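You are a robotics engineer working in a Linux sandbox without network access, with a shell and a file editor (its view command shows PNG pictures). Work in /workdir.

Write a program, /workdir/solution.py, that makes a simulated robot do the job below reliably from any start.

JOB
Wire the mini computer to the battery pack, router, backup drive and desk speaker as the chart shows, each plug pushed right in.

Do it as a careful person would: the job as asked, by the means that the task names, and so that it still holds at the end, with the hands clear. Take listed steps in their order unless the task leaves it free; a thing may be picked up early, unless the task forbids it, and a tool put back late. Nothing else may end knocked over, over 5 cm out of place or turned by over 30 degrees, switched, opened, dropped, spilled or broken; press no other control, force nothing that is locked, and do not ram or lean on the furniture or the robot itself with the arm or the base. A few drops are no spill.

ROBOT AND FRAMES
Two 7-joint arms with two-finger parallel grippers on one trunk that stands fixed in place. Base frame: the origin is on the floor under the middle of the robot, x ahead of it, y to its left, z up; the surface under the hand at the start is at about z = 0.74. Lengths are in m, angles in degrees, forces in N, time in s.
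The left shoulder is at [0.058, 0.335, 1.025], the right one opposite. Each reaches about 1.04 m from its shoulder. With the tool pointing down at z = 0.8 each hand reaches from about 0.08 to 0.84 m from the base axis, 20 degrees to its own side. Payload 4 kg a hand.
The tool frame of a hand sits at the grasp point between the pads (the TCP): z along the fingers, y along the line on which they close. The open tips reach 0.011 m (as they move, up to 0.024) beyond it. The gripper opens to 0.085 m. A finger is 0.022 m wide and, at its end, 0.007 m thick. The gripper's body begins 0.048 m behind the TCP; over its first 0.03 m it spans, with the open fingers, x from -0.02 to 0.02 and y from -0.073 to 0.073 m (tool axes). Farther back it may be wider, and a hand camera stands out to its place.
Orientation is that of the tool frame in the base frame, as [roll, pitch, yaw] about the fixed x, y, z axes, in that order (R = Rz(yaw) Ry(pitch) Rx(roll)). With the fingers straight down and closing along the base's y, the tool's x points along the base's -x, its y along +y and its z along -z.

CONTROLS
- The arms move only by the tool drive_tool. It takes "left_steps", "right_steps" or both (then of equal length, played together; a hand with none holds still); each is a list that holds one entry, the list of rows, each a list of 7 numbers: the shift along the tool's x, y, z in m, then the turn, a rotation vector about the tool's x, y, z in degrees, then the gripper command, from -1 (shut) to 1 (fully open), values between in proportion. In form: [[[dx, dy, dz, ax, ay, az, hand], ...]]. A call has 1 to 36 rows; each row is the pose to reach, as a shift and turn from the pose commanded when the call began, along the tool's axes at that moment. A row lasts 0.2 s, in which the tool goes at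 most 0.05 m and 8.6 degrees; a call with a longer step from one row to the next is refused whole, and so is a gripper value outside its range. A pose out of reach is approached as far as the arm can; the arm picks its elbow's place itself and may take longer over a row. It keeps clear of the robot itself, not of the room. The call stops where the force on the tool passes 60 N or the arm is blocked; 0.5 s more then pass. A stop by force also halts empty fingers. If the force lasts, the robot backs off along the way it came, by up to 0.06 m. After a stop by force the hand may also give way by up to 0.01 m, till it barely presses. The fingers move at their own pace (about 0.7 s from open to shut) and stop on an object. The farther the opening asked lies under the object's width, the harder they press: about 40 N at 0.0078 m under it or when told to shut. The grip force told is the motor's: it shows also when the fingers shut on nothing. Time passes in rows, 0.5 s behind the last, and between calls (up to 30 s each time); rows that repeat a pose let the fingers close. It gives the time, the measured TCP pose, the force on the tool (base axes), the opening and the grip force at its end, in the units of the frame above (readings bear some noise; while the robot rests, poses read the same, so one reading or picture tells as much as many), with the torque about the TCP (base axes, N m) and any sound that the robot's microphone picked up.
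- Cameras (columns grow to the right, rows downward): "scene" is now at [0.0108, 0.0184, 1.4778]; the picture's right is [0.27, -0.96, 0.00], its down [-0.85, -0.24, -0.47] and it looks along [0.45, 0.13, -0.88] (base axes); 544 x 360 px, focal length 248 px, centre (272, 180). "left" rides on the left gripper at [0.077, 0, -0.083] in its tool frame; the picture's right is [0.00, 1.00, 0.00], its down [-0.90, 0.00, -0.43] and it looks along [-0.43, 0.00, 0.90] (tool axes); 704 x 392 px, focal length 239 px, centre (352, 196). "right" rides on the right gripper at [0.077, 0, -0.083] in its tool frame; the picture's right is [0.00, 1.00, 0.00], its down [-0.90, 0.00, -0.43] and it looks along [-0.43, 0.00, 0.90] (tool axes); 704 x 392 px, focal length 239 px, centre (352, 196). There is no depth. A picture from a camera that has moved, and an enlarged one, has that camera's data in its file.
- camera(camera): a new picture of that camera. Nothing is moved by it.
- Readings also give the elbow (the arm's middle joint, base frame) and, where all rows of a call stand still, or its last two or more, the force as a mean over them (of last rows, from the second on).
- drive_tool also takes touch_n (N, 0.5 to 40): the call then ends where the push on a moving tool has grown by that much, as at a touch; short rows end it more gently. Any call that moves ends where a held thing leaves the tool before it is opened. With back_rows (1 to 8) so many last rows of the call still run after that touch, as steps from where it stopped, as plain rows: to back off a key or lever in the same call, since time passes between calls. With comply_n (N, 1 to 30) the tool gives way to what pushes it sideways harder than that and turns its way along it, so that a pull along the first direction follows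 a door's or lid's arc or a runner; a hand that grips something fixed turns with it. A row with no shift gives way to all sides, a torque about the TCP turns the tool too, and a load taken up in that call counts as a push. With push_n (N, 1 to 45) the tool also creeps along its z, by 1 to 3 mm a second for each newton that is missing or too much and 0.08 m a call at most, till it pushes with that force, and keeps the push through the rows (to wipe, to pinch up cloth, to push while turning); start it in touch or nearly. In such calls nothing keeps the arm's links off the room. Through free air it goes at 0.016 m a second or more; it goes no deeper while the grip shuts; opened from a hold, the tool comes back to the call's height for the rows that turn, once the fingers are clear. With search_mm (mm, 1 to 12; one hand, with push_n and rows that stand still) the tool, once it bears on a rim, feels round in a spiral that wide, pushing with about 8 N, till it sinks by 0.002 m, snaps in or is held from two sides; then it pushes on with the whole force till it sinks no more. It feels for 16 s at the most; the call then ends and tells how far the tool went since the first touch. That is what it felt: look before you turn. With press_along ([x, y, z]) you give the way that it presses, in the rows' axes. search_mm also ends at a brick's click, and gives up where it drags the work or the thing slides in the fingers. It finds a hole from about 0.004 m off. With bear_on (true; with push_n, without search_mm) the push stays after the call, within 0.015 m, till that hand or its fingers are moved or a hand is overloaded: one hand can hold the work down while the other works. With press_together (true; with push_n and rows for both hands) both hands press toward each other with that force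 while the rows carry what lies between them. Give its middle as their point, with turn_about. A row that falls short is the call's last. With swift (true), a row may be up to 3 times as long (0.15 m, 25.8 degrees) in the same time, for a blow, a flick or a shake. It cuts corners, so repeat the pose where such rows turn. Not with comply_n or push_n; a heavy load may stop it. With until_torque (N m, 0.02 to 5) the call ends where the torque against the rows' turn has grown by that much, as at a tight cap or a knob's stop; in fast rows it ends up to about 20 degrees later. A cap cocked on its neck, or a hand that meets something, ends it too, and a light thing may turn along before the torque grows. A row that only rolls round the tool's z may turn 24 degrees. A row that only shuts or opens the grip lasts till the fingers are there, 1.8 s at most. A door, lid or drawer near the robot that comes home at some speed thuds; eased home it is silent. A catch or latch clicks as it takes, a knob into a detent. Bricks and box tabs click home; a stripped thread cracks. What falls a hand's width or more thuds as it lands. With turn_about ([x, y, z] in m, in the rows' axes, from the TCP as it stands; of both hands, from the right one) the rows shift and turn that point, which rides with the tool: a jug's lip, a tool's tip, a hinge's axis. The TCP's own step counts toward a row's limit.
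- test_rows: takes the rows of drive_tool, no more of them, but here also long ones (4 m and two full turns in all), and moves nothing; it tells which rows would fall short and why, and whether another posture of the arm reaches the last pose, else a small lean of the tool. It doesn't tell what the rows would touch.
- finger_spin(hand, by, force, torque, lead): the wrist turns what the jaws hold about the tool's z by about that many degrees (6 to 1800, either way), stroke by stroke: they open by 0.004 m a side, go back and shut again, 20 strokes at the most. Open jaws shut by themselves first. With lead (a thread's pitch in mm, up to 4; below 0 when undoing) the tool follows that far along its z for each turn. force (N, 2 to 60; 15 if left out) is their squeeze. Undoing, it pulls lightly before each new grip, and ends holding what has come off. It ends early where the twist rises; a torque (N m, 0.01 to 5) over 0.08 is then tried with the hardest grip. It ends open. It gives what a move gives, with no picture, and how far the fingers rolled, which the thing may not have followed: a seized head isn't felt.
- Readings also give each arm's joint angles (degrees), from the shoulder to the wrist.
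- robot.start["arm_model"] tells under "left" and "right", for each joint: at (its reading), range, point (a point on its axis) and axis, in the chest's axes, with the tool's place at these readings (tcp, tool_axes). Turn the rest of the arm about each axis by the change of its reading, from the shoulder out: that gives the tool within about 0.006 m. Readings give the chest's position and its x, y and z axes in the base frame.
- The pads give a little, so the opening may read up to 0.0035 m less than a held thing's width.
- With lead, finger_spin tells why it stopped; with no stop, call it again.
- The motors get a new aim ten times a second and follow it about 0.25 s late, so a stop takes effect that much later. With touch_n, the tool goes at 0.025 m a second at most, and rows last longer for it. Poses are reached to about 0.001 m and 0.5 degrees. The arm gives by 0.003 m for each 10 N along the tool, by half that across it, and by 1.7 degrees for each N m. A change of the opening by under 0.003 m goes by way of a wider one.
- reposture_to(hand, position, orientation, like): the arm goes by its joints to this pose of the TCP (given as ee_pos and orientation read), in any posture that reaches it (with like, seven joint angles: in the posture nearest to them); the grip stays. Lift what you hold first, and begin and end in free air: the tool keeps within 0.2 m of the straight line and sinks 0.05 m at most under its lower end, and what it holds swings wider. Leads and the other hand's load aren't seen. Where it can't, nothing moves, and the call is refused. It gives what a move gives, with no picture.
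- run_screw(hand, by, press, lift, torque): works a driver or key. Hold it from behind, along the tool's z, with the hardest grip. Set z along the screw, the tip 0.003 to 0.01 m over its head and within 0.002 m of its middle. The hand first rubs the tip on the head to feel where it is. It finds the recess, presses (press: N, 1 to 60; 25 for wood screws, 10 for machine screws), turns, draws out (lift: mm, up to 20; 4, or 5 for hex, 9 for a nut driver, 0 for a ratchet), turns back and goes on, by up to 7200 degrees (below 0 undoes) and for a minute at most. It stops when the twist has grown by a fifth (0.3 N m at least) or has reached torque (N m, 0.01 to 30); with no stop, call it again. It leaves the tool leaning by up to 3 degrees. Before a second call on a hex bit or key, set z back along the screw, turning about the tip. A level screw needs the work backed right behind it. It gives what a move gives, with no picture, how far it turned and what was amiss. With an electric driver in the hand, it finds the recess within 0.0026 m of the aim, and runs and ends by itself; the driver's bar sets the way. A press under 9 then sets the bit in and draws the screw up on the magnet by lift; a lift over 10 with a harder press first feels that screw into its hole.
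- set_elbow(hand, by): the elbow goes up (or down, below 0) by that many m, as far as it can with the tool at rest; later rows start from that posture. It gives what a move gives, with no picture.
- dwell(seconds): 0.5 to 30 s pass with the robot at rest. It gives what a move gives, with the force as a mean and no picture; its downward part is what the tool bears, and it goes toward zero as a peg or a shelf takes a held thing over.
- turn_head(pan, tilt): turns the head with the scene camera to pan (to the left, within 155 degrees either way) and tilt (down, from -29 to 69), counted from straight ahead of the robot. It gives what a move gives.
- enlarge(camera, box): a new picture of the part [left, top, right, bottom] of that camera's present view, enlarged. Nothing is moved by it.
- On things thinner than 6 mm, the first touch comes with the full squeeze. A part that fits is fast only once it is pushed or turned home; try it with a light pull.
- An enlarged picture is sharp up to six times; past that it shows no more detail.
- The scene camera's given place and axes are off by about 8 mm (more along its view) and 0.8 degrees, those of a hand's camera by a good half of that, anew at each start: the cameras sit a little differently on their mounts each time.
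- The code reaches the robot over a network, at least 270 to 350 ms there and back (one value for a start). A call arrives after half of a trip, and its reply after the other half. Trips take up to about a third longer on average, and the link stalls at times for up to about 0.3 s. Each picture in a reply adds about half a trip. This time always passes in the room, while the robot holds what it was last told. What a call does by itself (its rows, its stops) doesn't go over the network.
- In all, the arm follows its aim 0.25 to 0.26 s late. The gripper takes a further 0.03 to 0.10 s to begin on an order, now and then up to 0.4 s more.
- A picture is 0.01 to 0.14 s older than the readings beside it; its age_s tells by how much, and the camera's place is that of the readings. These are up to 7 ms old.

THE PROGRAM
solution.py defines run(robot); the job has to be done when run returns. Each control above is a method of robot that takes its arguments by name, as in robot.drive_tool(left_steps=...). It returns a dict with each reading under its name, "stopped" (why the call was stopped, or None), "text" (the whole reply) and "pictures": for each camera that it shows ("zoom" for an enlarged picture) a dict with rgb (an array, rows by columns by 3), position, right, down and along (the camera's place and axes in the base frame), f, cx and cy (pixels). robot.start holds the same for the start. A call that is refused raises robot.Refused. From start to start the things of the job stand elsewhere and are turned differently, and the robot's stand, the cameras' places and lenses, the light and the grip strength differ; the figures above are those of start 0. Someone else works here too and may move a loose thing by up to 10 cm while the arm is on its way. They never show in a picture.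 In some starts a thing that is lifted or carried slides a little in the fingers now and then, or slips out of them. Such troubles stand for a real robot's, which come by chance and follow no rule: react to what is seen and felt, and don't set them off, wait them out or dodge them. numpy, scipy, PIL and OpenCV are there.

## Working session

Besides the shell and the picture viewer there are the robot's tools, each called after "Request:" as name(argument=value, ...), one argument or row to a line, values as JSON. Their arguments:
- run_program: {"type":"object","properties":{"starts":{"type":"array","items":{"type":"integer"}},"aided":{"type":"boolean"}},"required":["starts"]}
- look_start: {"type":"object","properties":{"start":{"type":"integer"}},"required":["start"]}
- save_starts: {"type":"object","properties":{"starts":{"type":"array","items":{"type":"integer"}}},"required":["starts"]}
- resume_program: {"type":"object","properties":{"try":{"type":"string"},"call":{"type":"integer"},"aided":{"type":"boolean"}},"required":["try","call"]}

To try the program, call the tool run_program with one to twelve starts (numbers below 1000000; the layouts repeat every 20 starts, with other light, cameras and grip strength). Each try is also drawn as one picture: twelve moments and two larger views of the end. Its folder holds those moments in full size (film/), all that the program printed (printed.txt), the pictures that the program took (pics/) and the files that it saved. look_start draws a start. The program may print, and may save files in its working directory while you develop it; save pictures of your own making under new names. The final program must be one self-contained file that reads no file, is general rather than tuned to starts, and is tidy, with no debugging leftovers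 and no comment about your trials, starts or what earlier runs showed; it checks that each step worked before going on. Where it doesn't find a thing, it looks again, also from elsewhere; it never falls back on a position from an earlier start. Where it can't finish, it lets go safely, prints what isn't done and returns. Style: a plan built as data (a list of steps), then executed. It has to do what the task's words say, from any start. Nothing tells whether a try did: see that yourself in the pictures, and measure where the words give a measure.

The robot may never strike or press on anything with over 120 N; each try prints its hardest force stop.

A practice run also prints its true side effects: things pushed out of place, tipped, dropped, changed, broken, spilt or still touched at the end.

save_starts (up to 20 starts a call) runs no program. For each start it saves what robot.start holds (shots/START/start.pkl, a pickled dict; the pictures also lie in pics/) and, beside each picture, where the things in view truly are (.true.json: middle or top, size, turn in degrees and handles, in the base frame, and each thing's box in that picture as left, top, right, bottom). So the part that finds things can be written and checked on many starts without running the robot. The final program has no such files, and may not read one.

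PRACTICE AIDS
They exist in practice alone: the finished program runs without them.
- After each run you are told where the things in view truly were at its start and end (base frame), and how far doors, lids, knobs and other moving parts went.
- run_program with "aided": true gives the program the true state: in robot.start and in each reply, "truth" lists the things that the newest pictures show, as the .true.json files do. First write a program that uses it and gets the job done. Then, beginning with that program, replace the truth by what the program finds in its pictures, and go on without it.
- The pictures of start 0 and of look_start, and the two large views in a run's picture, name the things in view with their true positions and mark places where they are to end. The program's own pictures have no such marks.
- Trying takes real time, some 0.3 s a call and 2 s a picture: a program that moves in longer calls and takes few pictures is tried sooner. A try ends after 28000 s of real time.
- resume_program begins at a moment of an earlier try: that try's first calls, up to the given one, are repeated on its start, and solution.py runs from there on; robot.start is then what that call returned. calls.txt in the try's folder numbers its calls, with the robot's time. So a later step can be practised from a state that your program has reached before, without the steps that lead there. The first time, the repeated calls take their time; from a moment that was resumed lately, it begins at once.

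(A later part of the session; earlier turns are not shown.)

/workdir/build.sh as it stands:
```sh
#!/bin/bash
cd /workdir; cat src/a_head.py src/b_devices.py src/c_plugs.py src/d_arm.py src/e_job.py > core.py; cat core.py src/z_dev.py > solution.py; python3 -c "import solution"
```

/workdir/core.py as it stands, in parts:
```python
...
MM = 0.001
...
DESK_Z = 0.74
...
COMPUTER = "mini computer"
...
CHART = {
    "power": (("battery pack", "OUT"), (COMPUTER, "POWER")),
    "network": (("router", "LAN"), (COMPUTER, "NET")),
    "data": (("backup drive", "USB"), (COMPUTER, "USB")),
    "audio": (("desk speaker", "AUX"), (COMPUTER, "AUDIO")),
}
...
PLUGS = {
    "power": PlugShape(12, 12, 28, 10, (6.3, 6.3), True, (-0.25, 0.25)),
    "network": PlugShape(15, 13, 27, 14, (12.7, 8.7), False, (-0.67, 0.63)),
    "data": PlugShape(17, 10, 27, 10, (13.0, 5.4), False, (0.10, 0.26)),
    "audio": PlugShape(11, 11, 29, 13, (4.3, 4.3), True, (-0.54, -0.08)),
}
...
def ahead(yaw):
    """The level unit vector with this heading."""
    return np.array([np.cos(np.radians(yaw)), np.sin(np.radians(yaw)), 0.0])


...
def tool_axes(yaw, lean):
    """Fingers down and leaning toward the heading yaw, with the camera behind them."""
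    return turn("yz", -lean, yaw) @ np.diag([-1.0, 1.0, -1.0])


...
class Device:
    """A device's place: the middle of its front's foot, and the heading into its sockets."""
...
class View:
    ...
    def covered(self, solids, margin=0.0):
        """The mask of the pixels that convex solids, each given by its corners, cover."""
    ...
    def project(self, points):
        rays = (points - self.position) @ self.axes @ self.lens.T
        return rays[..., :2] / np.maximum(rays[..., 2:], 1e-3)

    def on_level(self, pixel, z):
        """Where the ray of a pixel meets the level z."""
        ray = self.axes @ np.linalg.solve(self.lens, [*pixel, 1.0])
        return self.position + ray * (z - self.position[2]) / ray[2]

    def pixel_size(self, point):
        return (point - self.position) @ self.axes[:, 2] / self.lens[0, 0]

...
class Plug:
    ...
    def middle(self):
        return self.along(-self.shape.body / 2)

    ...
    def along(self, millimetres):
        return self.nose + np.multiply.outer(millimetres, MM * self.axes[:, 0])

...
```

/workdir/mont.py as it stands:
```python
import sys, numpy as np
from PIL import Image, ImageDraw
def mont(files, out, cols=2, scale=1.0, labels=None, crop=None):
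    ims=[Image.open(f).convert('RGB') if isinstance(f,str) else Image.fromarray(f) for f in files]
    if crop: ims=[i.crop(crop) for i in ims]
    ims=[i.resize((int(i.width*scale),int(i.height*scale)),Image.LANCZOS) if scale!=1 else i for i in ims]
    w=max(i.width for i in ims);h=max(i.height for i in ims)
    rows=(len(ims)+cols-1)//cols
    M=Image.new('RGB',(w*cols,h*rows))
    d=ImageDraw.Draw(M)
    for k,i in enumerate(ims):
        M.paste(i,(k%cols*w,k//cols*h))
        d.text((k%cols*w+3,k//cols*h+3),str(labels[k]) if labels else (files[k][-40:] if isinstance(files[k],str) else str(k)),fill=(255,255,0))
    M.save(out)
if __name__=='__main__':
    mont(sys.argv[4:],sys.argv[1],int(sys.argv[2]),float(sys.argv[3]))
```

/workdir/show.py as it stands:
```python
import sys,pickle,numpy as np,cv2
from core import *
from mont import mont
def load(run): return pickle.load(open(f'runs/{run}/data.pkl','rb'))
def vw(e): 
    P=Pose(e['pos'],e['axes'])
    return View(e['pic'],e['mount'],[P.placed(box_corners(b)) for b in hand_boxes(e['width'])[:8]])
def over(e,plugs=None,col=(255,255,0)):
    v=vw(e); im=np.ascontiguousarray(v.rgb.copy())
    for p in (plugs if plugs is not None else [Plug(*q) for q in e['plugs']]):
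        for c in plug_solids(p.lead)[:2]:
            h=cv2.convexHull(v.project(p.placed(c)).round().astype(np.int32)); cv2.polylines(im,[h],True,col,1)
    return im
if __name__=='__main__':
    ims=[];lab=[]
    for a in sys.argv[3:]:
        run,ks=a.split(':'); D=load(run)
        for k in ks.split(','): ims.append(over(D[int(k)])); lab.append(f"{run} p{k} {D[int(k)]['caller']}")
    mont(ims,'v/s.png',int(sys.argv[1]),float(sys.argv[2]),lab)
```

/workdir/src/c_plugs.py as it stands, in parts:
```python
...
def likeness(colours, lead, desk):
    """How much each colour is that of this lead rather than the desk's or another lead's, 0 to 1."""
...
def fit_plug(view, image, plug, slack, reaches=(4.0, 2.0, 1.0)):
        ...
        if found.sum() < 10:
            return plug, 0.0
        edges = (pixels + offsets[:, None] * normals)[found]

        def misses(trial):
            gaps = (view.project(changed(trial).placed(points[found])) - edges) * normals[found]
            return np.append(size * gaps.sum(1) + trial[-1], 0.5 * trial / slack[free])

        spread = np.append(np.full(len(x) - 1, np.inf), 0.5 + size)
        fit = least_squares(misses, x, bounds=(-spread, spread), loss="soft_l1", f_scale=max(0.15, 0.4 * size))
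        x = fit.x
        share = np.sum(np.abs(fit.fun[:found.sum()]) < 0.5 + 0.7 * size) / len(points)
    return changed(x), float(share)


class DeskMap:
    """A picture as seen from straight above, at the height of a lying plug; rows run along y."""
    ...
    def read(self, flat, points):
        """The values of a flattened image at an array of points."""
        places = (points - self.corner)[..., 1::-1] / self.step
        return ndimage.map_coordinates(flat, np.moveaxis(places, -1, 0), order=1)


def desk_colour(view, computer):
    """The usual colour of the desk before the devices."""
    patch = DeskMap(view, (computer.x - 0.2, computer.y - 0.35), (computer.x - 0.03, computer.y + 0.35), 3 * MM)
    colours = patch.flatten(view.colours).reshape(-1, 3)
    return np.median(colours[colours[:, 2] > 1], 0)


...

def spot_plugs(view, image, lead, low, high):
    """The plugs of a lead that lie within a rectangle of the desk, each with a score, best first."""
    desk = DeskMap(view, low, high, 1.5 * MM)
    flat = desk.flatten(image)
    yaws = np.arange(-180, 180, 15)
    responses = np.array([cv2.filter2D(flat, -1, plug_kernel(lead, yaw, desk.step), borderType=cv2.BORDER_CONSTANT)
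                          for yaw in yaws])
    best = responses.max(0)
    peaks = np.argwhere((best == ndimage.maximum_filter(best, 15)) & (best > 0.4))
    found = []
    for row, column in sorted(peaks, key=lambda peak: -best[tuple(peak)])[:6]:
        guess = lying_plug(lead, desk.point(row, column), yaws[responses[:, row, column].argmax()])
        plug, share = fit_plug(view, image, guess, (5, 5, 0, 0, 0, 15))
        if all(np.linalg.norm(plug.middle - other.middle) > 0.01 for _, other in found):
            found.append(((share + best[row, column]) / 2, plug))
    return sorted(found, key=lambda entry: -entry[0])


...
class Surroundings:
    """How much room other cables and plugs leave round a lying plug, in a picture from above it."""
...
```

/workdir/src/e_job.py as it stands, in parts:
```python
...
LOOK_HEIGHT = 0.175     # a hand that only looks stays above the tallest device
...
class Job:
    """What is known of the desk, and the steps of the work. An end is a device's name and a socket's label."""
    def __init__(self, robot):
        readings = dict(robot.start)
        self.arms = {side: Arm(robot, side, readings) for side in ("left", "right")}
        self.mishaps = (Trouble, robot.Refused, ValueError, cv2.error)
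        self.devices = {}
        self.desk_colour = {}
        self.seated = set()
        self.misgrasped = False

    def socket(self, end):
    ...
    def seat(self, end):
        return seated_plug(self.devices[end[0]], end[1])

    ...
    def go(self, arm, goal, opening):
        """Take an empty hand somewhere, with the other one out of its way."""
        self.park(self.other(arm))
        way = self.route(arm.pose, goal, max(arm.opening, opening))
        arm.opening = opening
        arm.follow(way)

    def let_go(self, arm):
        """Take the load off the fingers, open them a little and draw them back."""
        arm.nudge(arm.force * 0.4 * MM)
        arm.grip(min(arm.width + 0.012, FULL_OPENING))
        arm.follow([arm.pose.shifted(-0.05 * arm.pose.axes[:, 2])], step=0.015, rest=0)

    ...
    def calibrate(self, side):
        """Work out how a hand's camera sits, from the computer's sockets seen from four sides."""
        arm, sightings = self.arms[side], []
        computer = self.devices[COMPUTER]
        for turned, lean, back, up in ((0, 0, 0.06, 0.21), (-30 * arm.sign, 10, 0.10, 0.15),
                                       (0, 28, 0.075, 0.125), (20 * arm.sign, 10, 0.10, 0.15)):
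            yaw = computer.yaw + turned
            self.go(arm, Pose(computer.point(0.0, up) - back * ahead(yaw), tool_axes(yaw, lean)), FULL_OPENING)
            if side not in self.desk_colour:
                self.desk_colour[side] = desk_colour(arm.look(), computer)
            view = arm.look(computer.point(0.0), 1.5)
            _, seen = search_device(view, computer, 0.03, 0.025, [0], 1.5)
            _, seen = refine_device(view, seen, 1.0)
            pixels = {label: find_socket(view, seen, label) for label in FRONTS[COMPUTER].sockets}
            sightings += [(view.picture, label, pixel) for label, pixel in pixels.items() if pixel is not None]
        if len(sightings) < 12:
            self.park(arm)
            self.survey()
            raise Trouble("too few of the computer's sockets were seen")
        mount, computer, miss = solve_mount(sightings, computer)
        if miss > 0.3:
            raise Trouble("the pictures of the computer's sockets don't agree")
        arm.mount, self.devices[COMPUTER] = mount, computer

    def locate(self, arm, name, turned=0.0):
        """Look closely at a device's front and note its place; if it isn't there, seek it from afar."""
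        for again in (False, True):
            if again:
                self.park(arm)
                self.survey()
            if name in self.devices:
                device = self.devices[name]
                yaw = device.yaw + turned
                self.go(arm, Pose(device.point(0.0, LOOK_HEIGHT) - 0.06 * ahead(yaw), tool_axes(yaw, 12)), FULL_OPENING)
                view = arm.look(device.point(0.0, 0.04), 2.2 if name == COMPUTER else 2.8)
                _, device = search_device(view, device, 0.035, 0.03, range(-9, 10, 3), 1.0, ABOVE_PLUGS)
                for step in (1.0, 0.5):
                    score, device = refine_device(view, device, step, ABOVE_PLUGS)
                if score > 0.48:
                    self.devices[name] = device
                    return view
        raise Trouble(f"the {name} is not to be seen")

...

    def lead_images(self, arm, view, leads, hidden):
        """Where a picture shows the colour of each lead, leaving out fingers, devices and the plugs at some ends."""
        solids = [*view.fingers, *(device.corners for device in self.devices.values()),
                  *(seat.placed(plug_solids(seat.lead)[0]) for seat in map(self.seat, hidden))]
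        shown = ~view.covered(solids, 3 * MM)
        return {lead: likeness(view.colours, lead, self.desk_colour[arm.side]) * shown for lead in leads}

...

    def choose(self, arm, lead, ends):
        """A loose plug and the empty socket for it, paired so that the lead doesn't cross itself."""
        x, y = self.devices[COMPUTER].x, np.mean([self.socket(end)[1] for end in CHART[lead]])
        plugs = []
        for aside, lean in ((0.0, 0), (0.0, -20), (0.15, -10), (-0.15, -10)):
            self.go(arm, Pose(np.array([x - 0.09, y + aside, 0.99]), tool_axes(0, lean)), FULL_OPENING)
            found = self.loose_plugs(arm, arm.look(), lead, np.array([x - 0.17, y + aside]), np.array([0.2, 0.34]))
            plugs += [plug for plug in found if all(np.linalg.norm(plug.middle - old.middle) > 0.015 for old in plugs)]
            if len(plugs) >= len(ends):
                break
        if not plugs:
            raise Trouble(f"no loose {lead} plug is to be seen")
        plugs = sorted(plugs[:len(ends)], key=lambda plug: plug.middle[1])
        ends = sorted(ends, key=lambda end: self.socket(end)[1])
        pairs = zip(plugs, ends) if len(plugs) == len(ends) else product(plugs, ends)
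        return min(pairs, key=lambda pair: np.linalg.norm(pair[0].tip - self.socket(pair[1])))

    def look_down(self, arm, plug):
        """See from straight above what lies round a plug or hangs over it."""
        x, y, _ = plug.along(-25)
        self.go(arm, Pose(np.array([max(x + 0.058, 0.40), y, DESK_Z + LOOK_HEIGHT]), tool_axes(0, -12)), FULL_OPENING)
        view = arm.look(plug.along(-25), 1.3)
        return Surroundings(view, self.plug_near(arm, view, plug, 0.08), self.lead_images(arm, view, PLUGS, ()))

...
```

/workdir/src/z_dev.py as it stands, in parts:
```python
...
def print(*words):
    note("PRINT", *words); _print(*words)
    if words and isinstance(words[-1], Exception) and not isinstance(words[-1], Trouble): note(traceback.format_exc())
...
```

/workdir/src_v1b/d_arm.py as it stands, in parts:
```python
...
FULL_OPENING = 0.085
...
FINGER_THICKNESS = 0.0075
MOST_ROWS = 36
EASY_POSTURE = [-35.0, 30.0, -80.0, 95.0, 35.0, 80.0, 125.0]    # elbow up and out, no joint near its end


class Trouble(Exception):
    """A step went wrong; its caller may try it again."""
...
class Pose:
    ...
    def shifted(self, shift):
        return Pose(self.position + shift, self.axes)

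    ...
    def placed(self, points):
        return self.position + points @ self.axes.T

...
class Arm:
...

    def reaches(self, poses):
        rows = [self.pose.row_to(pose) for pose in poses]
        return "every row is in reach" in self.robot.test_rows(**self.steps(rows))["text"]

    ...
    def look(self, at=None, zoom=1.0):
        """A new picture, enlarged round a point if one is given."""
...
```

Request:
run_program(
  starts=[0,19,5,17,10,13],
  aided=true,
)

```text
start 0: the program ran to its end; ended at 707 s after 388 calls; force stops 0; side effects: none; picture: runs/013_start0/film.png
truly, at the start (base frame, m): power lead middle [0.385, 0.35, 0.742]; power plug middle [0.509, 0.308, 0.746], turned -127.0 degrees; power plug middle [0.461, 0.244, 0.746], turned -127.0 degrees; network lead middle [0.401, 0.009, 0.743]; network plug middle [0.522, 0.062, 0.746], turned -84.0 degrees; network plug middle [0.53, -0.018, 0.746], turned -84.0 degrees; data lead middle [0.335, -0.034, 0.743]; data plug middle [0.45, 0.028, 0.745], turned -80.0 degrees; data plug middle [0.464, -0.051, 0.745], turned -80.0 degrees; audio lead middle [0.364, -0.2, 0.742]; audio plug middle [0.495, -0.184, 0.745], turned -101.0 degrees; audio plug middle [0.48, -0.263, 0.745], turned -101.0 degrees; router middle [0.641, 0.171, 0.805], turned -93.0 degrees; battery pack middle [0.637, 0.318, 0.797], turned -82.0 degrees; backup drive middle [0.631, -0.226, 0.81], turned -104.0 degrees; desk speaker middle [0.64, -0.358, 0.815], turned -83.0 degrees
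truly, at the end (base frame, m): power lead middle [0.45, 0.167, 0.76]; power plug middle [0.566, 0.283, 0.78], turned -82.0 degrees; power plug middle [0.558, 0.054, 0.78], turned -89.0 degrees; network lead middle [0.445, 0.076, 0.759]; network plug middle [0.571, 0.148, 0.78], turned -93.0 degrees; network plug middle [0.562, 0.014, 0.78], turned -88.0 degrees; data lead middle [0.442, -0.108, 0.761]; data plug middle [0.561, -0.026, 0.781], turned -88.0 degrees; data plug middle [0.558, -0.208, 0.78], turned -103.0 degrees; audio lead middle [0.419, -0.314, 0.751]; audio plug middle [0.497, -0.184, 0.746], turned -60.0 degrees; audio plug middle [0.568, -0.366, 0.78], turned -83.0 degrees; desk calendar middle [0.587, -0.595, 0.85], turned -90.0 degrees; note pack middle [0.442, -0.55, 0.785], turned -90.0 degrees; basket divider middle [0.527, -0.595, 0.788], turned 0.0 degrees; tab pack middle [0.442, -0.65, 0.785], turned -90.0 degrees
wire audio - the audio plug is no longer where it was seen
wire audio - the audio plug is no longer where it was seen
wire audio - the audio plug is no longer where it was seen
wire audio - the audio plug is no longer where it was seen
wire audio - the audio plug is no longer where it was seen
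wire audio - the audio plug is no longer where it was seen
wire audio - the audio plug is no longer where it was seen
wire audio - the audio plug is no longer where it was seen
recheck audio - the audio plug is no longer where it was seen
recheck audio - the audio plug is no longer where it was seen
recheck audio - the audio plug is no longer where it was seen
Not done: the audio plug is not in the mini computer's AUDIO socket

start 19: the program ran to its end; ended at 624 s after 342 calls; force stops 0; side effects: none; picture: runs/013_start19/film.png
truly, at the start (base frame, m): power lead middle [0.293, 0.239, 0.742]; power plug middle [0.427, 0.306, 0.746], turned -71.0 degrees; power plug middle [0.401, 0.214, 0.746], turned -79.0 degrees; network lead middle [0.328, 0.116, 0.743]; network plug middle [0.443, 0.163, 0.746], turned -83.0 degrees; network plug middle [0.462, 0.095, 0.746], turned -90.0 degrees; data lead middle [0.339, -0.028, 0.742]; data plug middle [0.469, -0.026, 0.745], turned -107.0 degrees; data plug middle [0.446, -0.102, 0.745], turned -107.0 degrees; audio lead middle [0.22, -0.169, 0.742]; audio plug middle [0.352, -0.163, 0.745], turned -105.0 degrees; audio plug middle [0.331, -0.24, 0.746], turned -105.0 degrees; router middle [0.597, 0.235, 0.805], turned -90.0 degrees; battery pack middle [0.575, 0.364, 0.797], turned -90.0 degrees; backup drive middle [0.58, -0.165, 0.81], turned -93.0 degrees; wiring chart middle [0.731, 0.03, 1.033], turned -90.0 degrees
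truly, at the end (base frame, m): power lead middle [0.39, 0.23, 0.759]; power plug middle [0.501, 0.338, 0.78], turned -89.0 degrees; power plug middle [0.507, 0.118, 0.779], turned -93.0 degrees; network lead middle [0.393, 0.144, 0.759]; network plug middle [0.524, 0.209, 0.78], turned -90.0 degrees; network plug middle [0.507, 0.078, 0.78], turned -93.0 degrees; data lead middle [0.389, -0.06, 0.759]; data plug middle [0.504, 0.038, 0.78], turned -92.0 degrees; data plug middle [0.505, -0.161, 0.78], turned -94.0 degrees; audio lead middle [0.408, -0.147, 0.762]; audio plug middle [0.504, -0.002, 0.78], turned -91.0 degrees; audio plug middle [0.519, -0.286, 0.78], turned -89.0 degrees; desk calendar middle [0.537, -0.545, 0.85], turned -90.0 degrees; basket divider middle [0.477, -0.545, 0.788], turned 0.0 degrees; note pack middle [0.392, -0.5, 0.785], turned -90.0 degrees; tab pack middle [0.392, -0.6, 0.785], turned -90.0 degrees
Done: all four leads are plugged in at both ends.

start 5: the program ran to its end; ended at 619 s after 334 calls; force stops 0; side effects: none; picture: runs/013_start5/film.png
truly, at the start (base frame, m): power lead middle [0.462, 0.295, 0.742]; power plug middle [0.59, 0.271, 0.746], turned -119.0 degrees; power plug middle [0.551, 0.201, 0.746], turned -119.0 degrees; network lead middle [0.465, -0.004, 0.743]; network plug middle [0.549, 0.097, 0.746], turned -57.0 degrees; network plug middle [0.592, 0.03, 0.746], turned -57.0 degrees; data lead middle [0.451, -0.142, 0.742]; data plug middle [0.567, -0.082, 0.745], turned -81.0 degrees; data plug middle [0.58, -0.161, 0.745], turned -81.0 degrees; audio lead middle [0.402, -0.265, 0.742]; audio plug middle [0.525, -0.217, 0.745], turned -86.0 degrees; audio plug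 middle [0.53, -0.296, 0.745], turned -86.0 degrees; router middle [0.739, 0.193, 0.805], turned -92.0 degrees; battery pack middle [0.72, 0.324, 0.797], turned -83.0 degrees; mini computer middle [0.739, -0.01, 0.779], turned -90.0 degrees; wiring chart middle [0.882, -0.023, 1.033], turned -89.0 degrees
truly, at the end (base frame, m): power lead middle [0.543, 0.172, 0.759]; power plug middle [0.65, 0.29, 0.78], turned -82.0 degrees; power plug middle [0.664, 0.069, 0.78], turned -90.0 degrees; network lead middle [0.549, 0.099, 0.759]; network plug middle [0.675, 0.168, 0.78], turned -92.0 degrees; network plug middle [0.667, 0.029, 0.78], turned -90.0 degrees; data lead middle [0.549, -0.104, 0.759]; data plug middle [0.664, -0.011, 0.78], turned -88.0 degrees; data plug middle [0.668, -0.199, 0.78], turned -97.0 degrees; audio lead middle [0.558, -0.196, 0.762]; audio plug middle [0.668, -0.051, 0.78], turned -89.0 degrees; audio plug middle [0.652, -0.345, 0.78], turned -90.0 degrees; note pack middle [0.542, -0.55, 0.785], turned -90.0 degrees; felt wiper middle [0.452, -0.6, 0.765], turned -90.0 degrees; tab pack middle [0.542, -0.65, 0.785], turned -90.0 degrees; desk calendar middle [0.687, -0.595, 0.85], turned -90.0 degrees
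Done: all four leads are plugged in at both ends.

start 17: the program ran to its end; ended at 633 s after 343 calls; force stops 0; side effects: none; picture: runs/013_start17/film.png
truly, at the start (base frame, m): power lead middle [0.367, 0.188, 0.742]; power plug middle [0.464, 0.276, 0.746], turned -64.0 degrees; power plug middle [0.496, 0.203, 0.746], turned -71.0 degrees; network lead middle [0.351, 0.074, 0.743]; network plug middle [0.471, 0.11, 0.746], turned -91.0 degrees; network plug middle [0.482, 0.036, 0.746], turned -96.0 degrees; data lead middle [0.376, -0.133, 0.742]; data plug middle [0.467, -0.04, 0.745], turned -62.0 degrees; data plug middle [0.504, -0.111, 0.745], turned -62.0 degrees; audio lead middle [0.295, -0.348, 0.742]; audio plug middle [0.406, -0.276, 0.745], turned -74.0 degrees; audio plug middle [0.427, -0.352, 0.745], turned -74.0 degrees; backup drive middle [0.637, -0.272, 0.81], turned -96.0 degrees; desk speaker middle [0.624, -0.39, 0.815], turned -82.0 degrees; router middle [0.633, 0.138, 0.805], turned -87.0 degrees; mini computer middle [0.627, -0.072, 0.779], turned -94.0 degrees
truly, at the end (base frame, m): power lead middle [0.443, 0.125, 0.76]; power plug middle [0.557, 0.238, 0.779], turned -89.0 degrees; power plug middle [0.557, 0.013, 0.78], turned -94.0 degrees; network lead middle [0.443, 0.056, 0.759]; network plug middle [0.571, 0.104, 0.78], turned -85.0 degrees; network plug middle [0.556, -0.027, 0.78], turned -95.0 degrees; data lead middle [0.442, -0.162, 0.759]; data plug middle [0.552, -0.067, 0.78], turned -94.0 degrees; data plug middle [0.563, -0.265, 0.78], turned -96.0 degrees; audio lead middle [0.453, -0.256, 0.761]; audio plug middle [0.552, -0.107, 0.78], turned -93.0 degrees; audio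 plug middle [0.553, -0.4, 0.78], turned -82.0 degrees; desk calendar middle [0.587, -0.645, 0.85], turned -90.0 degrees; note pack middle [0.442, -0.6, 0.785], turned -90.0 degrees; basket divider middle [0.527, -0.645, 0.788], turned 0.0 degrees; tab pack middle [0.442, -0.7, 0.785], turned -90.0 degrees
wire network - the left arm was stopped: stopped in row 6 (left hand): the held thing left the tool; the commanded pose is now the measured one
Done: all four leads are plugged in at both ends.

start 10: the program ran to its end; ended at 730 s after 361 calls; force stops 0; side effects: none; picture: runs/013_start10/film.png
truly, at the start (base frame, m): power lead middle [0.447, 0.191, 0.742]; power plug middle [0.561, 0.255, 0.746], turned -79.0 degrees; power plug middle [0.577, 0.176, 0.746], turned -79.0 degrees; network lead middle [0.453, -0.028, 0.743]; network plug middle [0.563, 0.045, 0.746], turned -73.0 degrees; network plug middle [0.585, -0.032, 0.746], turned -75.0 degrees; data lead middle [0.456, -0.128, 0.744]; data plug middle [0.585, -0.118, 0.745], turned -105.0 degrees; data plug middle [0.567, -0.196, 0.745], turned -106.0 degrees; audio lead middle [0.474, -0.364, 0.742]; audio plug middle [0.553, -0.258, 0.745], turned -54.0 degrees; audio plug middle [0.6, -0.323, 0.745], turned -54.0 degrees; router middle [0.738, 0.137, 0.805], turned -87.0 degrees; battery pack middle [0.735, 0.277, 0.797], turned -87.0 degrees; mini computer middle [0.732, -0.068, 0.779], turned -87.0 degrees; backup drive middle [0.732, -0.24, 0.81], turned -78.0 degrees
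truly, at the end (base frame, m): power lead middle [0.548, 0.128, 0.759]; power plug middle [0.662, 0.247, 0.78], turned -87.0 degrees; power plug middle [0.654, 0.009, 0.78], turned -88.0 degrees; network lead middle [0.453, -0.028, 0.743]; network plug middle [0.563, 0.045, 0.746], turned -73.0 degrees; network plug middle [0.585, -0.032, 0.746], turned -75.0 degrees; data lead middle [0.544, -0.172, 0.759]; data plug middle [0.658, -0.071, 0.78], turned -87.0 degrees; data plug middle [0.66, -0.256, 0.78], turned -78.0 degrees; audio lead middle [0.557, -0.255, 0.762]; audio plug middle [0.662, -0.111, 0.78], turned -87.0 degrees; audio plug middle [0.662, -0.389, 0.78], turned -83.0 degrees; note pack middle [0.542, -0.6, 0.785], turned -90.0 degrees; felt wiper middle [0.452, -0.65, 0.765], turned -90.0 degrees; tab pack middle [0.542, -0.7, 0.785], turned -90.0 degrees; desk calendar middle [0.687, -0.645, 0.85], turned -90.0 degrees
wire network - the left arm fell short of its aim
wire network - the left arm fell short of its aim
wire network - the left arm fell short of its aim
wire network - the left arm fell short of its aim
wire network - the left arm fell short of its aim
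wire network - the left arm fell short of its aim
wire network - the left arm fell short of its aim
wire network - the left arm fell short of its aim
recheck network - the left arm fell short of its aim
recheck network - the left arm fell short of its aim
recheck network - the left arm fell short of its aim
Not done: the network plug is not in the router's LAN socket; the network plug is not in the mini computer's NET socket

start 13: the program ran to its end; ended at 594 s after 312 calls; force stops 0; side effects: none; picture: runs/013_start13/film.png
truly, at the start (base frame, m): power lead middle [0.396, 0.251, 0.742]; power plug middle [0.526, 0.26, 0.746], turned -104.0 degrees; power plug middle [0.506, 0.182, 0.746], turned -104.0 degrees; network lead middle [0.449, 0.044, 0.743]; network plug middle [0.57, 0.095, 0.746], turned -85.0 degrees; network plug middle [0.578, 0.015, 0.746], turned -85.0 degrees; data lead middle [0.449, -0.112, 0.742]; data plug middle [0.576, -0.087, 0.745], turned -97.0 degrees; data plug middle [0.567, -0.167, 0.745], turned -97.0 degrees; audio lead middle [0.409, -0.351, 0.742]; audio plug middle [0.499, -0.255, 0.745], turned -61.0 degrees; audio plug middle [0.538, -0.325, 0.745], turned -61.0 degrees; desk speaker middle [0.679, -0.332, 0.815], turned -84.0 degrees; backup drive middle [0.692, -0.203, 0.81], turned -104.0 degrees; note pack middle [0.492, -0.55, 0.785], turned -90.0 degrees; router middle [0.697, 0.185, 0.805], turned -90.0 degrees
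truly, at the end (base frame, m): power lead middle [0.511, 0.173, 0.76]; power plug middle [0.621, 0.294, 0.78], turned -88.0 degrees; power plug middle [0.622, 0.051, 0.78], turned -90.0 degrees; network lead middle [0.503, 0.08, 0.758]; network plug middle [0.625, 0.159, 0.78], turned -90.0 degrees; network plug middle [0.624, 0.011, 0.78], turned -90.0 degrees; data lead middle [0.502, -0.1, 0.759]; data plug middle [0.622, -0.029, 0.78], turned -89.0 degrees; data plug middle [0.619, -0.185, 0.78], turned -104.0 degrees; audio lead middle [0.511, -0.206, 0.76]; audio plug middle [0.625, -0.069, 0.78], turned -89.0 degrees; audio plug middle [0.608, -0.34, 0.78], turned -83.0 degrees; note pack middle [0.492, -0.55, 0.785], turned -90.0 degrees; desk calendar middle [0.637, -0.595, 0.85], turned -90.0 degrees; tab pack middle [0.492, -0.65, 0.785], turned -90.0 degrees; felt wiper middle [0.402, -0.6, 0.765], turned -90.0 degrees
Done: all four leads are plugged in at both ends.
```

```bash
cd /workdir && python3 brief.py 013 | awk '{k=$0; sub(/c[0-9]+ p[0-9]+ /,"",k); if(k!=last) print; last=k}' | cut -c1-200 | head -60; grep -B3 -m2 PRINT runs/013_start0/log.txt | cut -c1-260;  grep -B6 -m1 PRINT runs/013_start10/log.txt | cut -c1-260
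```

```text
== 013_start0 707s 388 calls cal ['19 0.075', '19 0.0409'] loc>=0.73 inhand sh>=0.69 dx<=1.3 dp<=1.9 seat sh>=0.99 dx -0.9..0.6 ey -2.1
   c129 p34 SLIDE by 4.5 back 97 spare 2.1 shift [-50.  60.   0.] to spare 13.7
   c274 p61 PRINT wire audio - the audio plug is no longer where it was seen
   c361 p92 PRINT recheck audio - the audio plug is no longer where it was seen
   c388 p100 PRINT Not done: the audio plug is not in the mini computer's AUDIO socket
== 013_start5 619s 334 calls cal ['20 0.0306', '20 0.0668'] loc>=0.75 inhand sh>=0.70 dx<=1.0 dp<=3.8 seat sh>=1.00 dx -1.4..0.9 ey 0.5
   c126 p34 SLIDE by 4.5 back 55 spare 8.4 shift [-30. -40.   0.] to spare 13.6
   c141 p35 SLIDE by 15 back 16 spare 2.5 shift [-19.8 -10.3   0. ] to spare 12.3
== 013_start10 730s 361 calls cal ['20 0.0583', '20 0.23'] loc>=0.76 inhand sh>=0.65 dx<=0.6 dp<=4.1 seat sh>=0.99 dx -0.3..1.2 ey -0.8
   c96 p27 !! left hand out of reach, approached as far as the arm can: row 3 (row 3: joint 4 at its end (1 is at the shoulder); short by 0.026 m and 3.0 degrees)
   c96 p27 PRINT wire network - the left arm fell short of its aim
   c106 p30 !! left hand out of reach, approached as far as the arm can: row 3 (row 3: joint 4 at its end (1 is at the shoulder); short by 0.022 m and 2.0 degrees)
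   c106 p30 PRINT wire network - the left arm fell short of its aim
   c116 p33 !! left hand out of reach, approached as far as the arm can: row 3 (row 3: joint 4 at its end (1 is at the shoulder); short by 0.022 m and 3.0 degrees)
   c116 p33 PRINT wire network - the left arm fell short of its aim
   c126 p36 !! left hand out of reach, approached as far as the arm can: row 3 (row 3: joint 4 at its end (1 is at the shoulder); short by 0.021 m and 2.0 degrees)
   c126 p36 PRINT wire network - the left arm fell short of its aim
   c136 p39 !! left hand out of reach, approached as far as the arm can: row 3 (row 3: joint 4 at its end (1 is at the shoulder); short by 0.021 m and 2.0 degrees)
   c136 p39 PRINT wire network - the left arm fell short of its aim
   c146 p42 !! left hand out of reach, approached as far as the arm can: row 3 (row 3: joint 4 at its end (1 is at the shoulder); short by 0.023 m and 2.0 degrees)
   c146 p42 PRINT wire network - the left arm fell short of its aim
   c156 p45 !! left hand out of reach, approached as far as the arm can: row 3 (row 3: joint 4 at its end (1 is at the shoulder); short by 0.021 m and 2.0 degrees)
   c156 p45 PRINT wire network - the left arm fell short of its aim
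   c166 p48 !! left hand out of reach, approached as far as the arm can: row 3 (row 3: joint 4 at its end (1 is at the shoulder); short by 0.023 m and 3.0 degrees)
   c166 p48 PRINT wire network - the left arm fell short of its aim
   c275 p71 SLIDE by 4.5 back 57 spare 24.7 shift [  2.1 -33.1   0. ] to spare 12.5
   c327 p80 !! left hand out of reach, approached as far as the arm can: row 3 (row 3: joint 4 at its end (1 is at the shoulder); short by 0.02 m and 2.0 degrees)
   c327 p80 PRINT recheck network - the left arm fell short of its aim
   c337 p83 !! left hand out of reach, approached as far as the arm can: row 3 (row 3: joint 4 at its end (1 is at the shoulder); short by 0.023 m and 3.0 degrees)
   c337 p83 PRINT recheck network - the left arm fell short of its aim
   c347 p86 !! left hand out of reach, approached as far as the arm can: row 3 (row 3: joint 4 at its end (1 is at the shoulder); short by 0.02 m and 2.0 degrees)
   c347 p86 PRINT recheck network - the left arm fell short of its aim
   c361 p90 PRINT Not done: the network plug is not in the router's LAN socket; the network plug is not in the mini computer's NET socket
== 013_start13 594s 312 calls cal ['20 0.0662', '18 0.0544'] loc>=0.77 inhand sh>=0.81 dx<=1.0 dp<=4.8 seat sh>=0.98 dx -0.4..1.0 ey -1.2
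== 013_start17 633s 343 calls cal ['19 0.039', '17 0.0438'] loc>=0.74 inhand sh>=0.70 dx<=0.8 dp<=4.7 seat sh>=0.97 dx -0.8..0.6 ey 0.6
   c105 p29 !! stopped in row 6 (left hand): the held thing left the tool; the commanded pose is now the measured one
   c105 p29 PRINT wire network - the left arm was stopped: stopped in row 6 (left hand): the held thing left the tool; the commanded pose is now the measured one
   c153 p39 SLIDE by 4.5 back 79 spare 2.8 shift [-40. -30.   0.] to spare 14.4
== 013_start19 624s 342 calls cal ['19 0.088', '19 0.102'] loc>=0.74 inhand sh>=0.74 dx<=0.9 dp<=1.6 seat sh>=0.98 dx -1.0..1.1 ey -0.5
   c238 p54 can't take
   c238 p54 SLIDE by 11 back 16 spare 53.7 shift [ 80. -30.   0.] to spare 82.6
   c283 p61 SLIDE by 4.5 back 57 spare 38.2 shift [ 37.1 -38.7   0. ] to spare 15.2
[270 478s p59] EXAMINE mini computer AUDIO False
[272 482s p60] spotted audio [(0.82, ([ 546., -387.]), 1), (0.68, ([ 478., -194.]), 28), (0.68, ([ 495., -183.]), 31), (0.52, ([ 346., -322.]), 112), (0.51, ([ 383., -372.]), 162), (0.42, ([ 365., -359.]), -59)]
[274 485s p61] spotted audio [(0.54, ([ 534., -365.]), 5), (0.49, ([ 501., -370.]), 3), (0.45, ([ 479., -371.]), -1), (0.45, ([ 449., -371.]), 178)]
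[274 485s p61] PRINT wire audio - the audio plug is no longer where it was seen
--
[279 495s p62] EXAMINE mini computer AUDIO False
[281 499s p63] spotted audio [(0.82, ([ 546., -387.]), 2), (0.7, ([ 478., -194.]), 29), (0.68, ([ 495., -183.]), 31), (0.52, ([ 392., -374.]), 172), (0.52, ([ 346., -323.]), 113), (0.41, ([ 366., -360.]), -57)]
[283 503s p64] spotted audio [(0.56, ([ 438., -374.]), -173), (0.55, ([ 535., -365.]), 5), (0.5, ([ 507., -367.]), -178), (0.45, ([ 473., -372.]), -2)]
[283 503s p64] PRINT wire audio - the audio plug is no longer where it was seen
[93 187s p26] seatfit share 0.00 dx 0.0 dpitch 0.0 at [656.4 -29.7 780. ] yaw 2.5 pitch 0.0 TRUE-est [-73.4   0.9 -34. ] yaw 12.5 tilt 90
[93 187s p26] seatfit share 0.00 dx 0.0 dpitch 0.0 at [648.4 -30.1 780. ] yaw 2.5 pitch 0.0 TRUE-est [-65.4   0.9 -34. ] yaw 12.5 tilt 90
[93 187s p26] aim True [0.2 0.  0. ]
[93 187s p26] EXAMINE mini computer NET False
[95 191s p27] spotted network [(0.97, ([582., -31.]), 15), (0.9, ([561.,  46.]), 17)]
[96 194s p27] !! left hand out of reach, approached as far as the arm can: row 3 (row 3: joint 4 at its end (1 is at the shoulder); short by 0.026 m and 3.0 degrees)
[96 194s p27] PRINT wire network - the left arm fell short of its aim
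```

```bash
cd /workdir && python3 down.py 013_start5:34,35,36 013_start10:71,72 013_start17:39,40 013_start19:54,61,62; grep -h "calibrated" runs/013_start0/log.txt runs/013_start10/log.txt; grep -h "RESULT" runs/010_start0/log.txt | cut -c1-150 | head -3
```

```text
[15 53s p6] calibrated 19 0.075 [  1.9   1.8   1.8   3.6 -12.2  -7.4] (574.5 -24.2 1.7)
[25 71s p11] calibrated 19 0.0409 [ 6.9 -1.8  1.7 -6.4 -3.9  7. ] (575.1 -24.2 1.6)
[15 54s p6] calibrated 20 0.0583 [ 3.6  1.4  0.5  0.5 -2.9 -1.9] (671.5 -70.5 2.8)
[25 72s p11] calibrated 20 0.23 [ 1.5  6.2 -0.1  3.3 -2.   6.7] (671.9 -69.4 2.5)
[51 105s p17] RESULT battery pack OUT True at [567.2 284.9 780. ] yaw 8.3 pitch 0.0 TRUE-est [-0.5 -1.9  0. ] yaw -0.3 tilt 90
[83 153s p25] RESULT mini computer POWER True at [558.6  55.2 780. ] yaw 1.8 pitch 0.0 TRUE-est [ 0.3 -1.2  0. ] yaw -0.8 tilt 89
[113 197s p33] RESULT mini computer NET True at [560.3  15.2 780. ] yaw 1.8 pitch 0.0 TRUE-est [-1.4 -1.2  0. ] yaw 0.2 tilt 90
```

View /workdir/v/s.png

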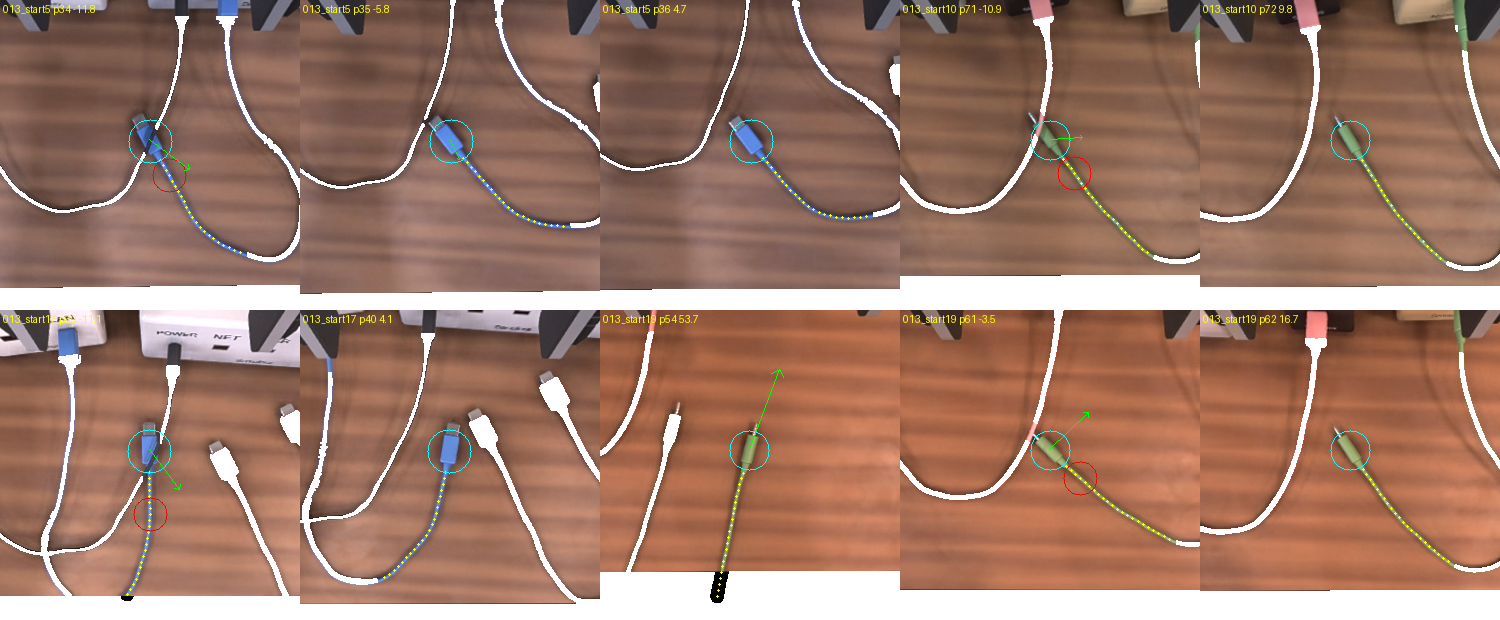

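```bash
cd /workdir && python3 - <<'E'
s=open('src/c_plugs.py').read()
s=s.replace('''        spread = np.append(np.full(len(x) - 1, np.inf), 0.5 + size)
        fit = least_squares(misses, x, bounds=(-spread, spread), loss="soft_l1", f_scale=max(0.15, 0.4 * size))
''','''        bounds = [[*np.full(len(x) - 1, sign * np.inf), spread] for sign, spread in ((-1, -0.2), (1, 0.5 + size))]
        fit = least_squares(misses, x, bounds=bounds, loss="soft_l1", f_scale=max(0.15, 0.4 * size))
''')
s=s.replace('''def spot_plugs(view, image, lead, low, high):
    """The plugs of a lead that lie within a rectangle of the desk, each with a score, best first."""
    desk = DeskMap(view, low, high, 1.5 * MM)
''','''def bridged(images, lead, blur):
    """The image of a lead's colour, filled in from the sides where other cables cross."""
    others = np.max([image for name, image in images.items() if name != lead], 0) > 0.6
    crossed = cv2.dilate(cv2.morphologyEx(others.astype(np.uint8), cv2.MORPH_OPEN, np.ones((2, 2))), np.ones((3, 3)))
    known = (1 - crossed).astype(np.float32)
    filling = cv2.GaussianBlur(images[lead] * known, (0, 0), blur) / (cv2.GaussianBlur(known, (0, 0), blur) + 0.01)
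    return np.where(crossed, np.clip(2 * filling - 0.5, 0, 1), images[lead])


def spot_plugs(view, images, lead, low, high):
    """The plugs of a lead that lie within a rectangle of the desk, each with a score, best first."""
    desk = DeskMap(view, low, high, 1.5 * MM)
    image = bridged(images, lead, 2.5 * MM / view.pixel_size(desk.point(*np.array(desk.shape) / 2)))
''')
open('src/c_plugs.py','w').write(s)

s=open('src/e_job.py').read()
a=s.index('    def lead_images'); b=s.index('    def choose')
s=s[:a]+'''    def lead_images(self, arm, view):
        """Where a picture shows the colour of each lead, leaving out fingers and devices."""
        shown = ~view.covered([*view.fingers, *(device.corners for device in self.devices.values())], 3 * MM)
        return {lead: likeness(view.colours, lead, self.desk_colour[arm.side]) * shown for lead in PLUGS}

    def loose_plugs(self, arm, view, lead, middle, half):
        """The loose plugs of a lead that a picture shows within a rectangle of the desk, the clearest first."""
        found = spot_plugs(view, self.lead_images(arm, view), lead, middle[:2] - half, middle[:2] + half)
        seated = [view.on_level(view.project(point), DESK_Z + 5 * MM) for end in CHART[lead] if end in self.seated
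                  for point in self.seat(end).along(np.arange(0, -60, -8))]
        return [plug for score, plug in found
                if score > 0.58 and all(np.linalg.norm(plug.middle - point) > 0.012 for point in seated)]

    def plug_near(self, arm, view, plug, within):
        """The clearest plug that a picture shows near where one was seen."""
        for found in self.loose_plugs(arm, view, plug.lead, plug.middle, within + 0.04):
            if np.linalg.norm(found.middle - plug.middle) < within:
                return found
        self.phantoms.append(plug.middle)
        raise Trouble(f"the {plug.lead} plug is no longer where it was seen")

'''+s[b:]
s=s.replace("        self.seated = set()\n","        self.seated = set()\n        self.phantoms = []      # places where a closer look found no plug\n")
s=s.replace('''            self.go(arm, Pose(np.array([x - 0.09, y + aside, 0.99]), tool_axes(0, lean)), FULL_OPENING)
''','''            self.go_to_look(arm, np.array([x - 0.09, y + aside, 0.99]), 0, lean)
''')
s=s.replace('''            if len(plugs) >= len(ends):
                break
        if not plugs:
            raise Trouble(f"no loose {lead} plug is to be seen")
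        plugs = sorted(plugs[:len(ends)], key''','''            if sum(not doubts(plug) for plug in plugs) >= len(ends):
                break
        if not plugs:
            raise Trouble(f"no loose {lead} plug is to be seen")
        plugs = sorted(sorted(plugs, key=doubts)[:len(ends)], key''')
s=s.replace('''doesn't cross itself."""
''','''doesn't cross itself."""
        def doubts(plug):
            return sum(np.linalg.norm(plug.middle - place) < 0.01 for place in self.phantoms)

''')
s=s.replace('''        self.go(arm, Pose(np.array([max(x + 0.058, 0.40), y, DESK_Z + LOOK_HEIGHT]), tool_axes(0, -12)), FULL_OPENING)
        view = arm.look(plug.along(-25), 1.3)
        return Surroundings(view, self.plug_near(arm, view, plug, 0.08), self.lead_images(arm, view, PLUGS, ()))''','''        self.go_to_look(arm, np.array([max(x + 0.058, 0.40), y, DESK_Z + LOOK_HEIGHT]), 0, -12)
        view = arm.look(plug.along(-25), 1.3)
        return Surroundings(view, self.plug_near(arm, view, plug, 0.045), self.lead_images(arm, view))''')
s=s.replace("self.go(arm, Pose(computer.point(0.0, up) - back * ahead(yaw), tool_axes(yaw, lean)), FULL_OPENING)","self.go_to_look(arm, computer.point(0.0, up) - back * ahead(yaw), yaw, lean)")
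s=s.replace("self.go(arm, Pose(device.point(0.0, LOOK_HEIGHT) - 0.06 * ahead(yaw), tool_axes(yaw, 12)), FULL_OPENING)","self.go_to_look(arm, device.point(0.0, LOOK_HEIGHT) - 0.06 * ahead(yaw), yaw, 12)")
s=s.replace('''    def let_go(self, arm):''','''    def go_to_look(self, arm, position, yaw, lean):
        self.go(arm, arm.unstretched(Pose(position, tool_axes(yaw, lean))), FULL_OPENING)

    def let_go(self, arm):''')
open('src/e_job.py','w').write(s)
s=open('src/d_arm.py').read()
s=s.replace('''    def reaches(self, poses):''','''    def unstretched(self, pose):
        """A pose, drawn back toward the robot if it would need the elbow almost straight."""
        shoulder = SHOULDER * [1, self.sign, 1]
        while np.linalg.norm(pose.placed(WRIST) - shoulder) > 0.69 and pose.position[0] > 0.4:
            pose = pose.shifted([-0.005, 0, 0])
        return pose

    def reaches(self, poses):''')
s=s.replace("MOST_ROWS = 36\n","MOST_ROWS = 36\nSHOULDER = np.array([0.058, 0.335, 1.025])\nWRIST = np.array([0.0, 0.0, -0.31])     # in the tool frame\n")
open('src/d_arm.py','w').write(s)
E
./build.sh; cat > t14.py <<'E'
from show import *
import glob,re,collections,core
from multiprocessing import Pool
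runs=sorted(glob.glob('runs/009*')+glob.glob('runs/01[013]*'))
class A: pass
def job(r):
    D=load(r[5:]); out=[]
    for k,e in enumerate(D):
        n=[x for x in e['notes'] if x.startswith(('loose','spotted'))]
        if not n or e['caller']=='pick' or k>75: continue
        lead=n[0].split()[1]; v=vw(e); J=Job.__new__(Job); J.devices={k:Device(k,*d) for k,d in e['devices'].items()}; J.seated=e['seated']; J.desk_colour={'s':e['desk']}; arm=A(); arm.side='s'
        if e['desk'] is None: J.desk_colour['s']=desk_colour(v,J.devices[COMPUTER])
        S={}
        old=core.spot_plugs
        def sp(*a):
            r=old(*a); S.update({id(p):s for s,p in r}); return [(1,p) for s,p in r]
        core.spot_plugs=sp
        mid=np.array([J.devices[COMPUTER].x-0.17,e['pos'][1]])
        P=J.loose_plugs(arm,v,lead,mid,np.array([0.2,0.34]) if e['caller']!='look_down' else np.array([0.2,0.1])); core.spot_plugs=old
        T=[np.array(t['centre']) for t in e['truth'] if t['name']==lead+' plug' and t['centre'][2]<0.76]
        s=PLUGS[lead]; real={}; false=[0]
        for p in P:
            c=p.along((s.tip-s.body-s.sleeve)/2); d=[np.linalg.norm(c-t) for t in T]
            if d and min(d)<0.007: real[int(np.argmin(d))]=max(real.get(int(np.argmin(d)),0),S[id(p)])
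            else: false.append(S[id(p)])
        out.append((r[5:],k,lead,e['caller'],[real.get(i,0) for i in range(len(T)) if e['caller']!='look_down' or abs(T[i][1]-e['pos'][1])<0.04],max(false)))
    return out
if __name__=='__main__':
    R=sum(Pool(2).map(job,runs),[])
    for lead in CHART:
        S=[x for x in R if x[2]==lead]
        print(lead,len(S),'real',np.percentile(sum([x[4] for x in S],[]),[0,2,10,50]).round(2),'false',np.percentile([x[5] for x in S],[50,90,98,100]).round(2))
        for x in S:
            if min(x[4],default=1)<0.72 or x[5]>0.6: print('    ',*x[:4],np.round(x[4],2),round(float(x[5]),2))
E
time python3 t14.py
```

```text
power 64 real [0.72 0.79 0.84 0.9 ] false [0.42 0.49 0.54 0.54]
     013_start0 14 power choose [0.72 0.79] 0.0
network 76 real [0.73 0.78 0.85 0.93] false [0.32 0.39 0.62 0.66]
     011_start5 34 network find_loose [0.94] 0.66
     011_start5 37 network find_loose [0.95] 0.63
     011_start5 40 network find_loose [0.93] 0.61
data 66 real [0.75 0.86 0.95 0.98] false [0.41 0.46 0.47 0.52]
audio 80 real [0.   0.   0.72 0.98] false [0.53 0.6  0.81 0.84]
     010_start0 58 audio find_loose [0.   0.98] 0.53
     010_start0 66 audio find_loose [0.74] 0.62
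     010_start10 58 audio find_loose [0.   0.97] 0.83
     010_start10 66 audio find_loose [0] 0.84
     010_start4 58 audio find_loose [0.96 0.99] 0.7
     010_start4 66 audio find_loose [0.98] 0.66
     011_start17 58 audio find_loose [0.99 0.99] 0.6
     013_start0 54 audio choose [0.   0.98] 0.55
     013_start0 60 audio choose [0.72] 0.58
     013_start0 63 audio choose [0.71] 0.6
     013_start0 66 audio choose [0.7] 0.58
     013_start0 69 audio choose [0.72] 0.59
     013_start0 72 audio choose [0.71] 0.58
     013_start0 75 audio choose [0.72] 0.6
     013_start10 64 audio choose [0.   0.97] 0.8
     013_start10 70 audio choose [0] 0.8
     013_start10 71 audio look_down [0] 0.76
real	3m41.326s
user	5m39.816s
sys	0m6.737s
```

```bash
cd /workdir && cat > t15.py <<'E'
from show import *
ims=[];lab=[]
for a in sys.argv[1:]:
    run,k=a.split(':'); e=load(run)[int(k)]; v=vw(e); devs={n:Device(n,*d) for n,d in e['devices'].items()}
    shown=~v.covered([*v.fingers,*(d.corners for d in devs.values())],3*MM)
    I={l:likeness(v.colours,l,e['desk'])*shown for l in PLUGS}
    mid=np.array([devs[COMPUTER].x-0.17,e['pos'][1]]); h=np.array([0.2,0.34])
    F=spot_plugs(v,I,'audio',mid-h,mid+h); print(a,[(round(float(s),2),(p.middle[:2]*1e3).round().tolist(),round(p.yaw)) for s,p in F],[(t['centre'],t['yaw']) for t in e['truth'] if t['name']=='audio plug'])
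    im=over(e,[p for s,p in F if s>0.58]); b=np.dstack([(bridged(I,'audio',1.8)*255).astype(np.uint8)]*3)
    sl=np.s_[0:230,200:520]
    ims.append(cv2.resize(np.hstack([im[sl],b[sl]]),None,fx=1.1,fy=1.1)); lab.append(a)
mont(ims,'v/s.png',2,1.0,lab)
E
python3 t15.py 010_start0:58 010_start10:58 013_start10:71 010_start4:58
```

```text
010_start0:58 [(0.98, [477.0, -261.0], -11), (0.53, [335.0, -235.0], 166), (0.52, [342.0, -149.0], 171), (0.52, [375.0, -153.0], 160), (0.5, [418.0, -164.0], -8), (0.49, [423.0, -248.0], 164)] [([0.495, -0.184, 0.745], -101.0), ([0.48, -0.263, 0.745], -101.0)]
010_start10:58 [(0.97, [597.0, -324.0], 36), (0.83, [544.0, -264.0], 35), (0.5, [436.0, -331.0], -156), (0.5, [494.0, -301.0], -142), (0.48, [519.0, -386.0], -135), (0.42, [442.0, -435.0], -157)] [([0.553, -0.258, 0.745], -54.0), ([0.6, -0.323, 0.745], -54.0)]
013_start10:71 [(0.76, [545.0, -263.0], 35), (0.51, [629.0, -415.0], -2), (0.47, [582.0, -415.0], 17), (0.44, [477.0, -447.0], -33), (0.42, [430.0, -423.0], 159)] [([0.552, -0.258, 0.746], -54.0), ([0.662, -0.389, 0.78], -83.0)]
010_start4:58 [(0.99, [453.0, -325.0], 2), (0.96, [450.0, -245.0], 3), (0.7, [429.0, -247.0], -169), (0.53, [373.0, -245.0], 5), (0.52, [299.0, -335.0], 177), (0.51, [296.0, -243.0], 172)] [([0.453, -0.246, 0.745], -87.0), ([0.456, -0.326, 0.745], -87.0)]
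```

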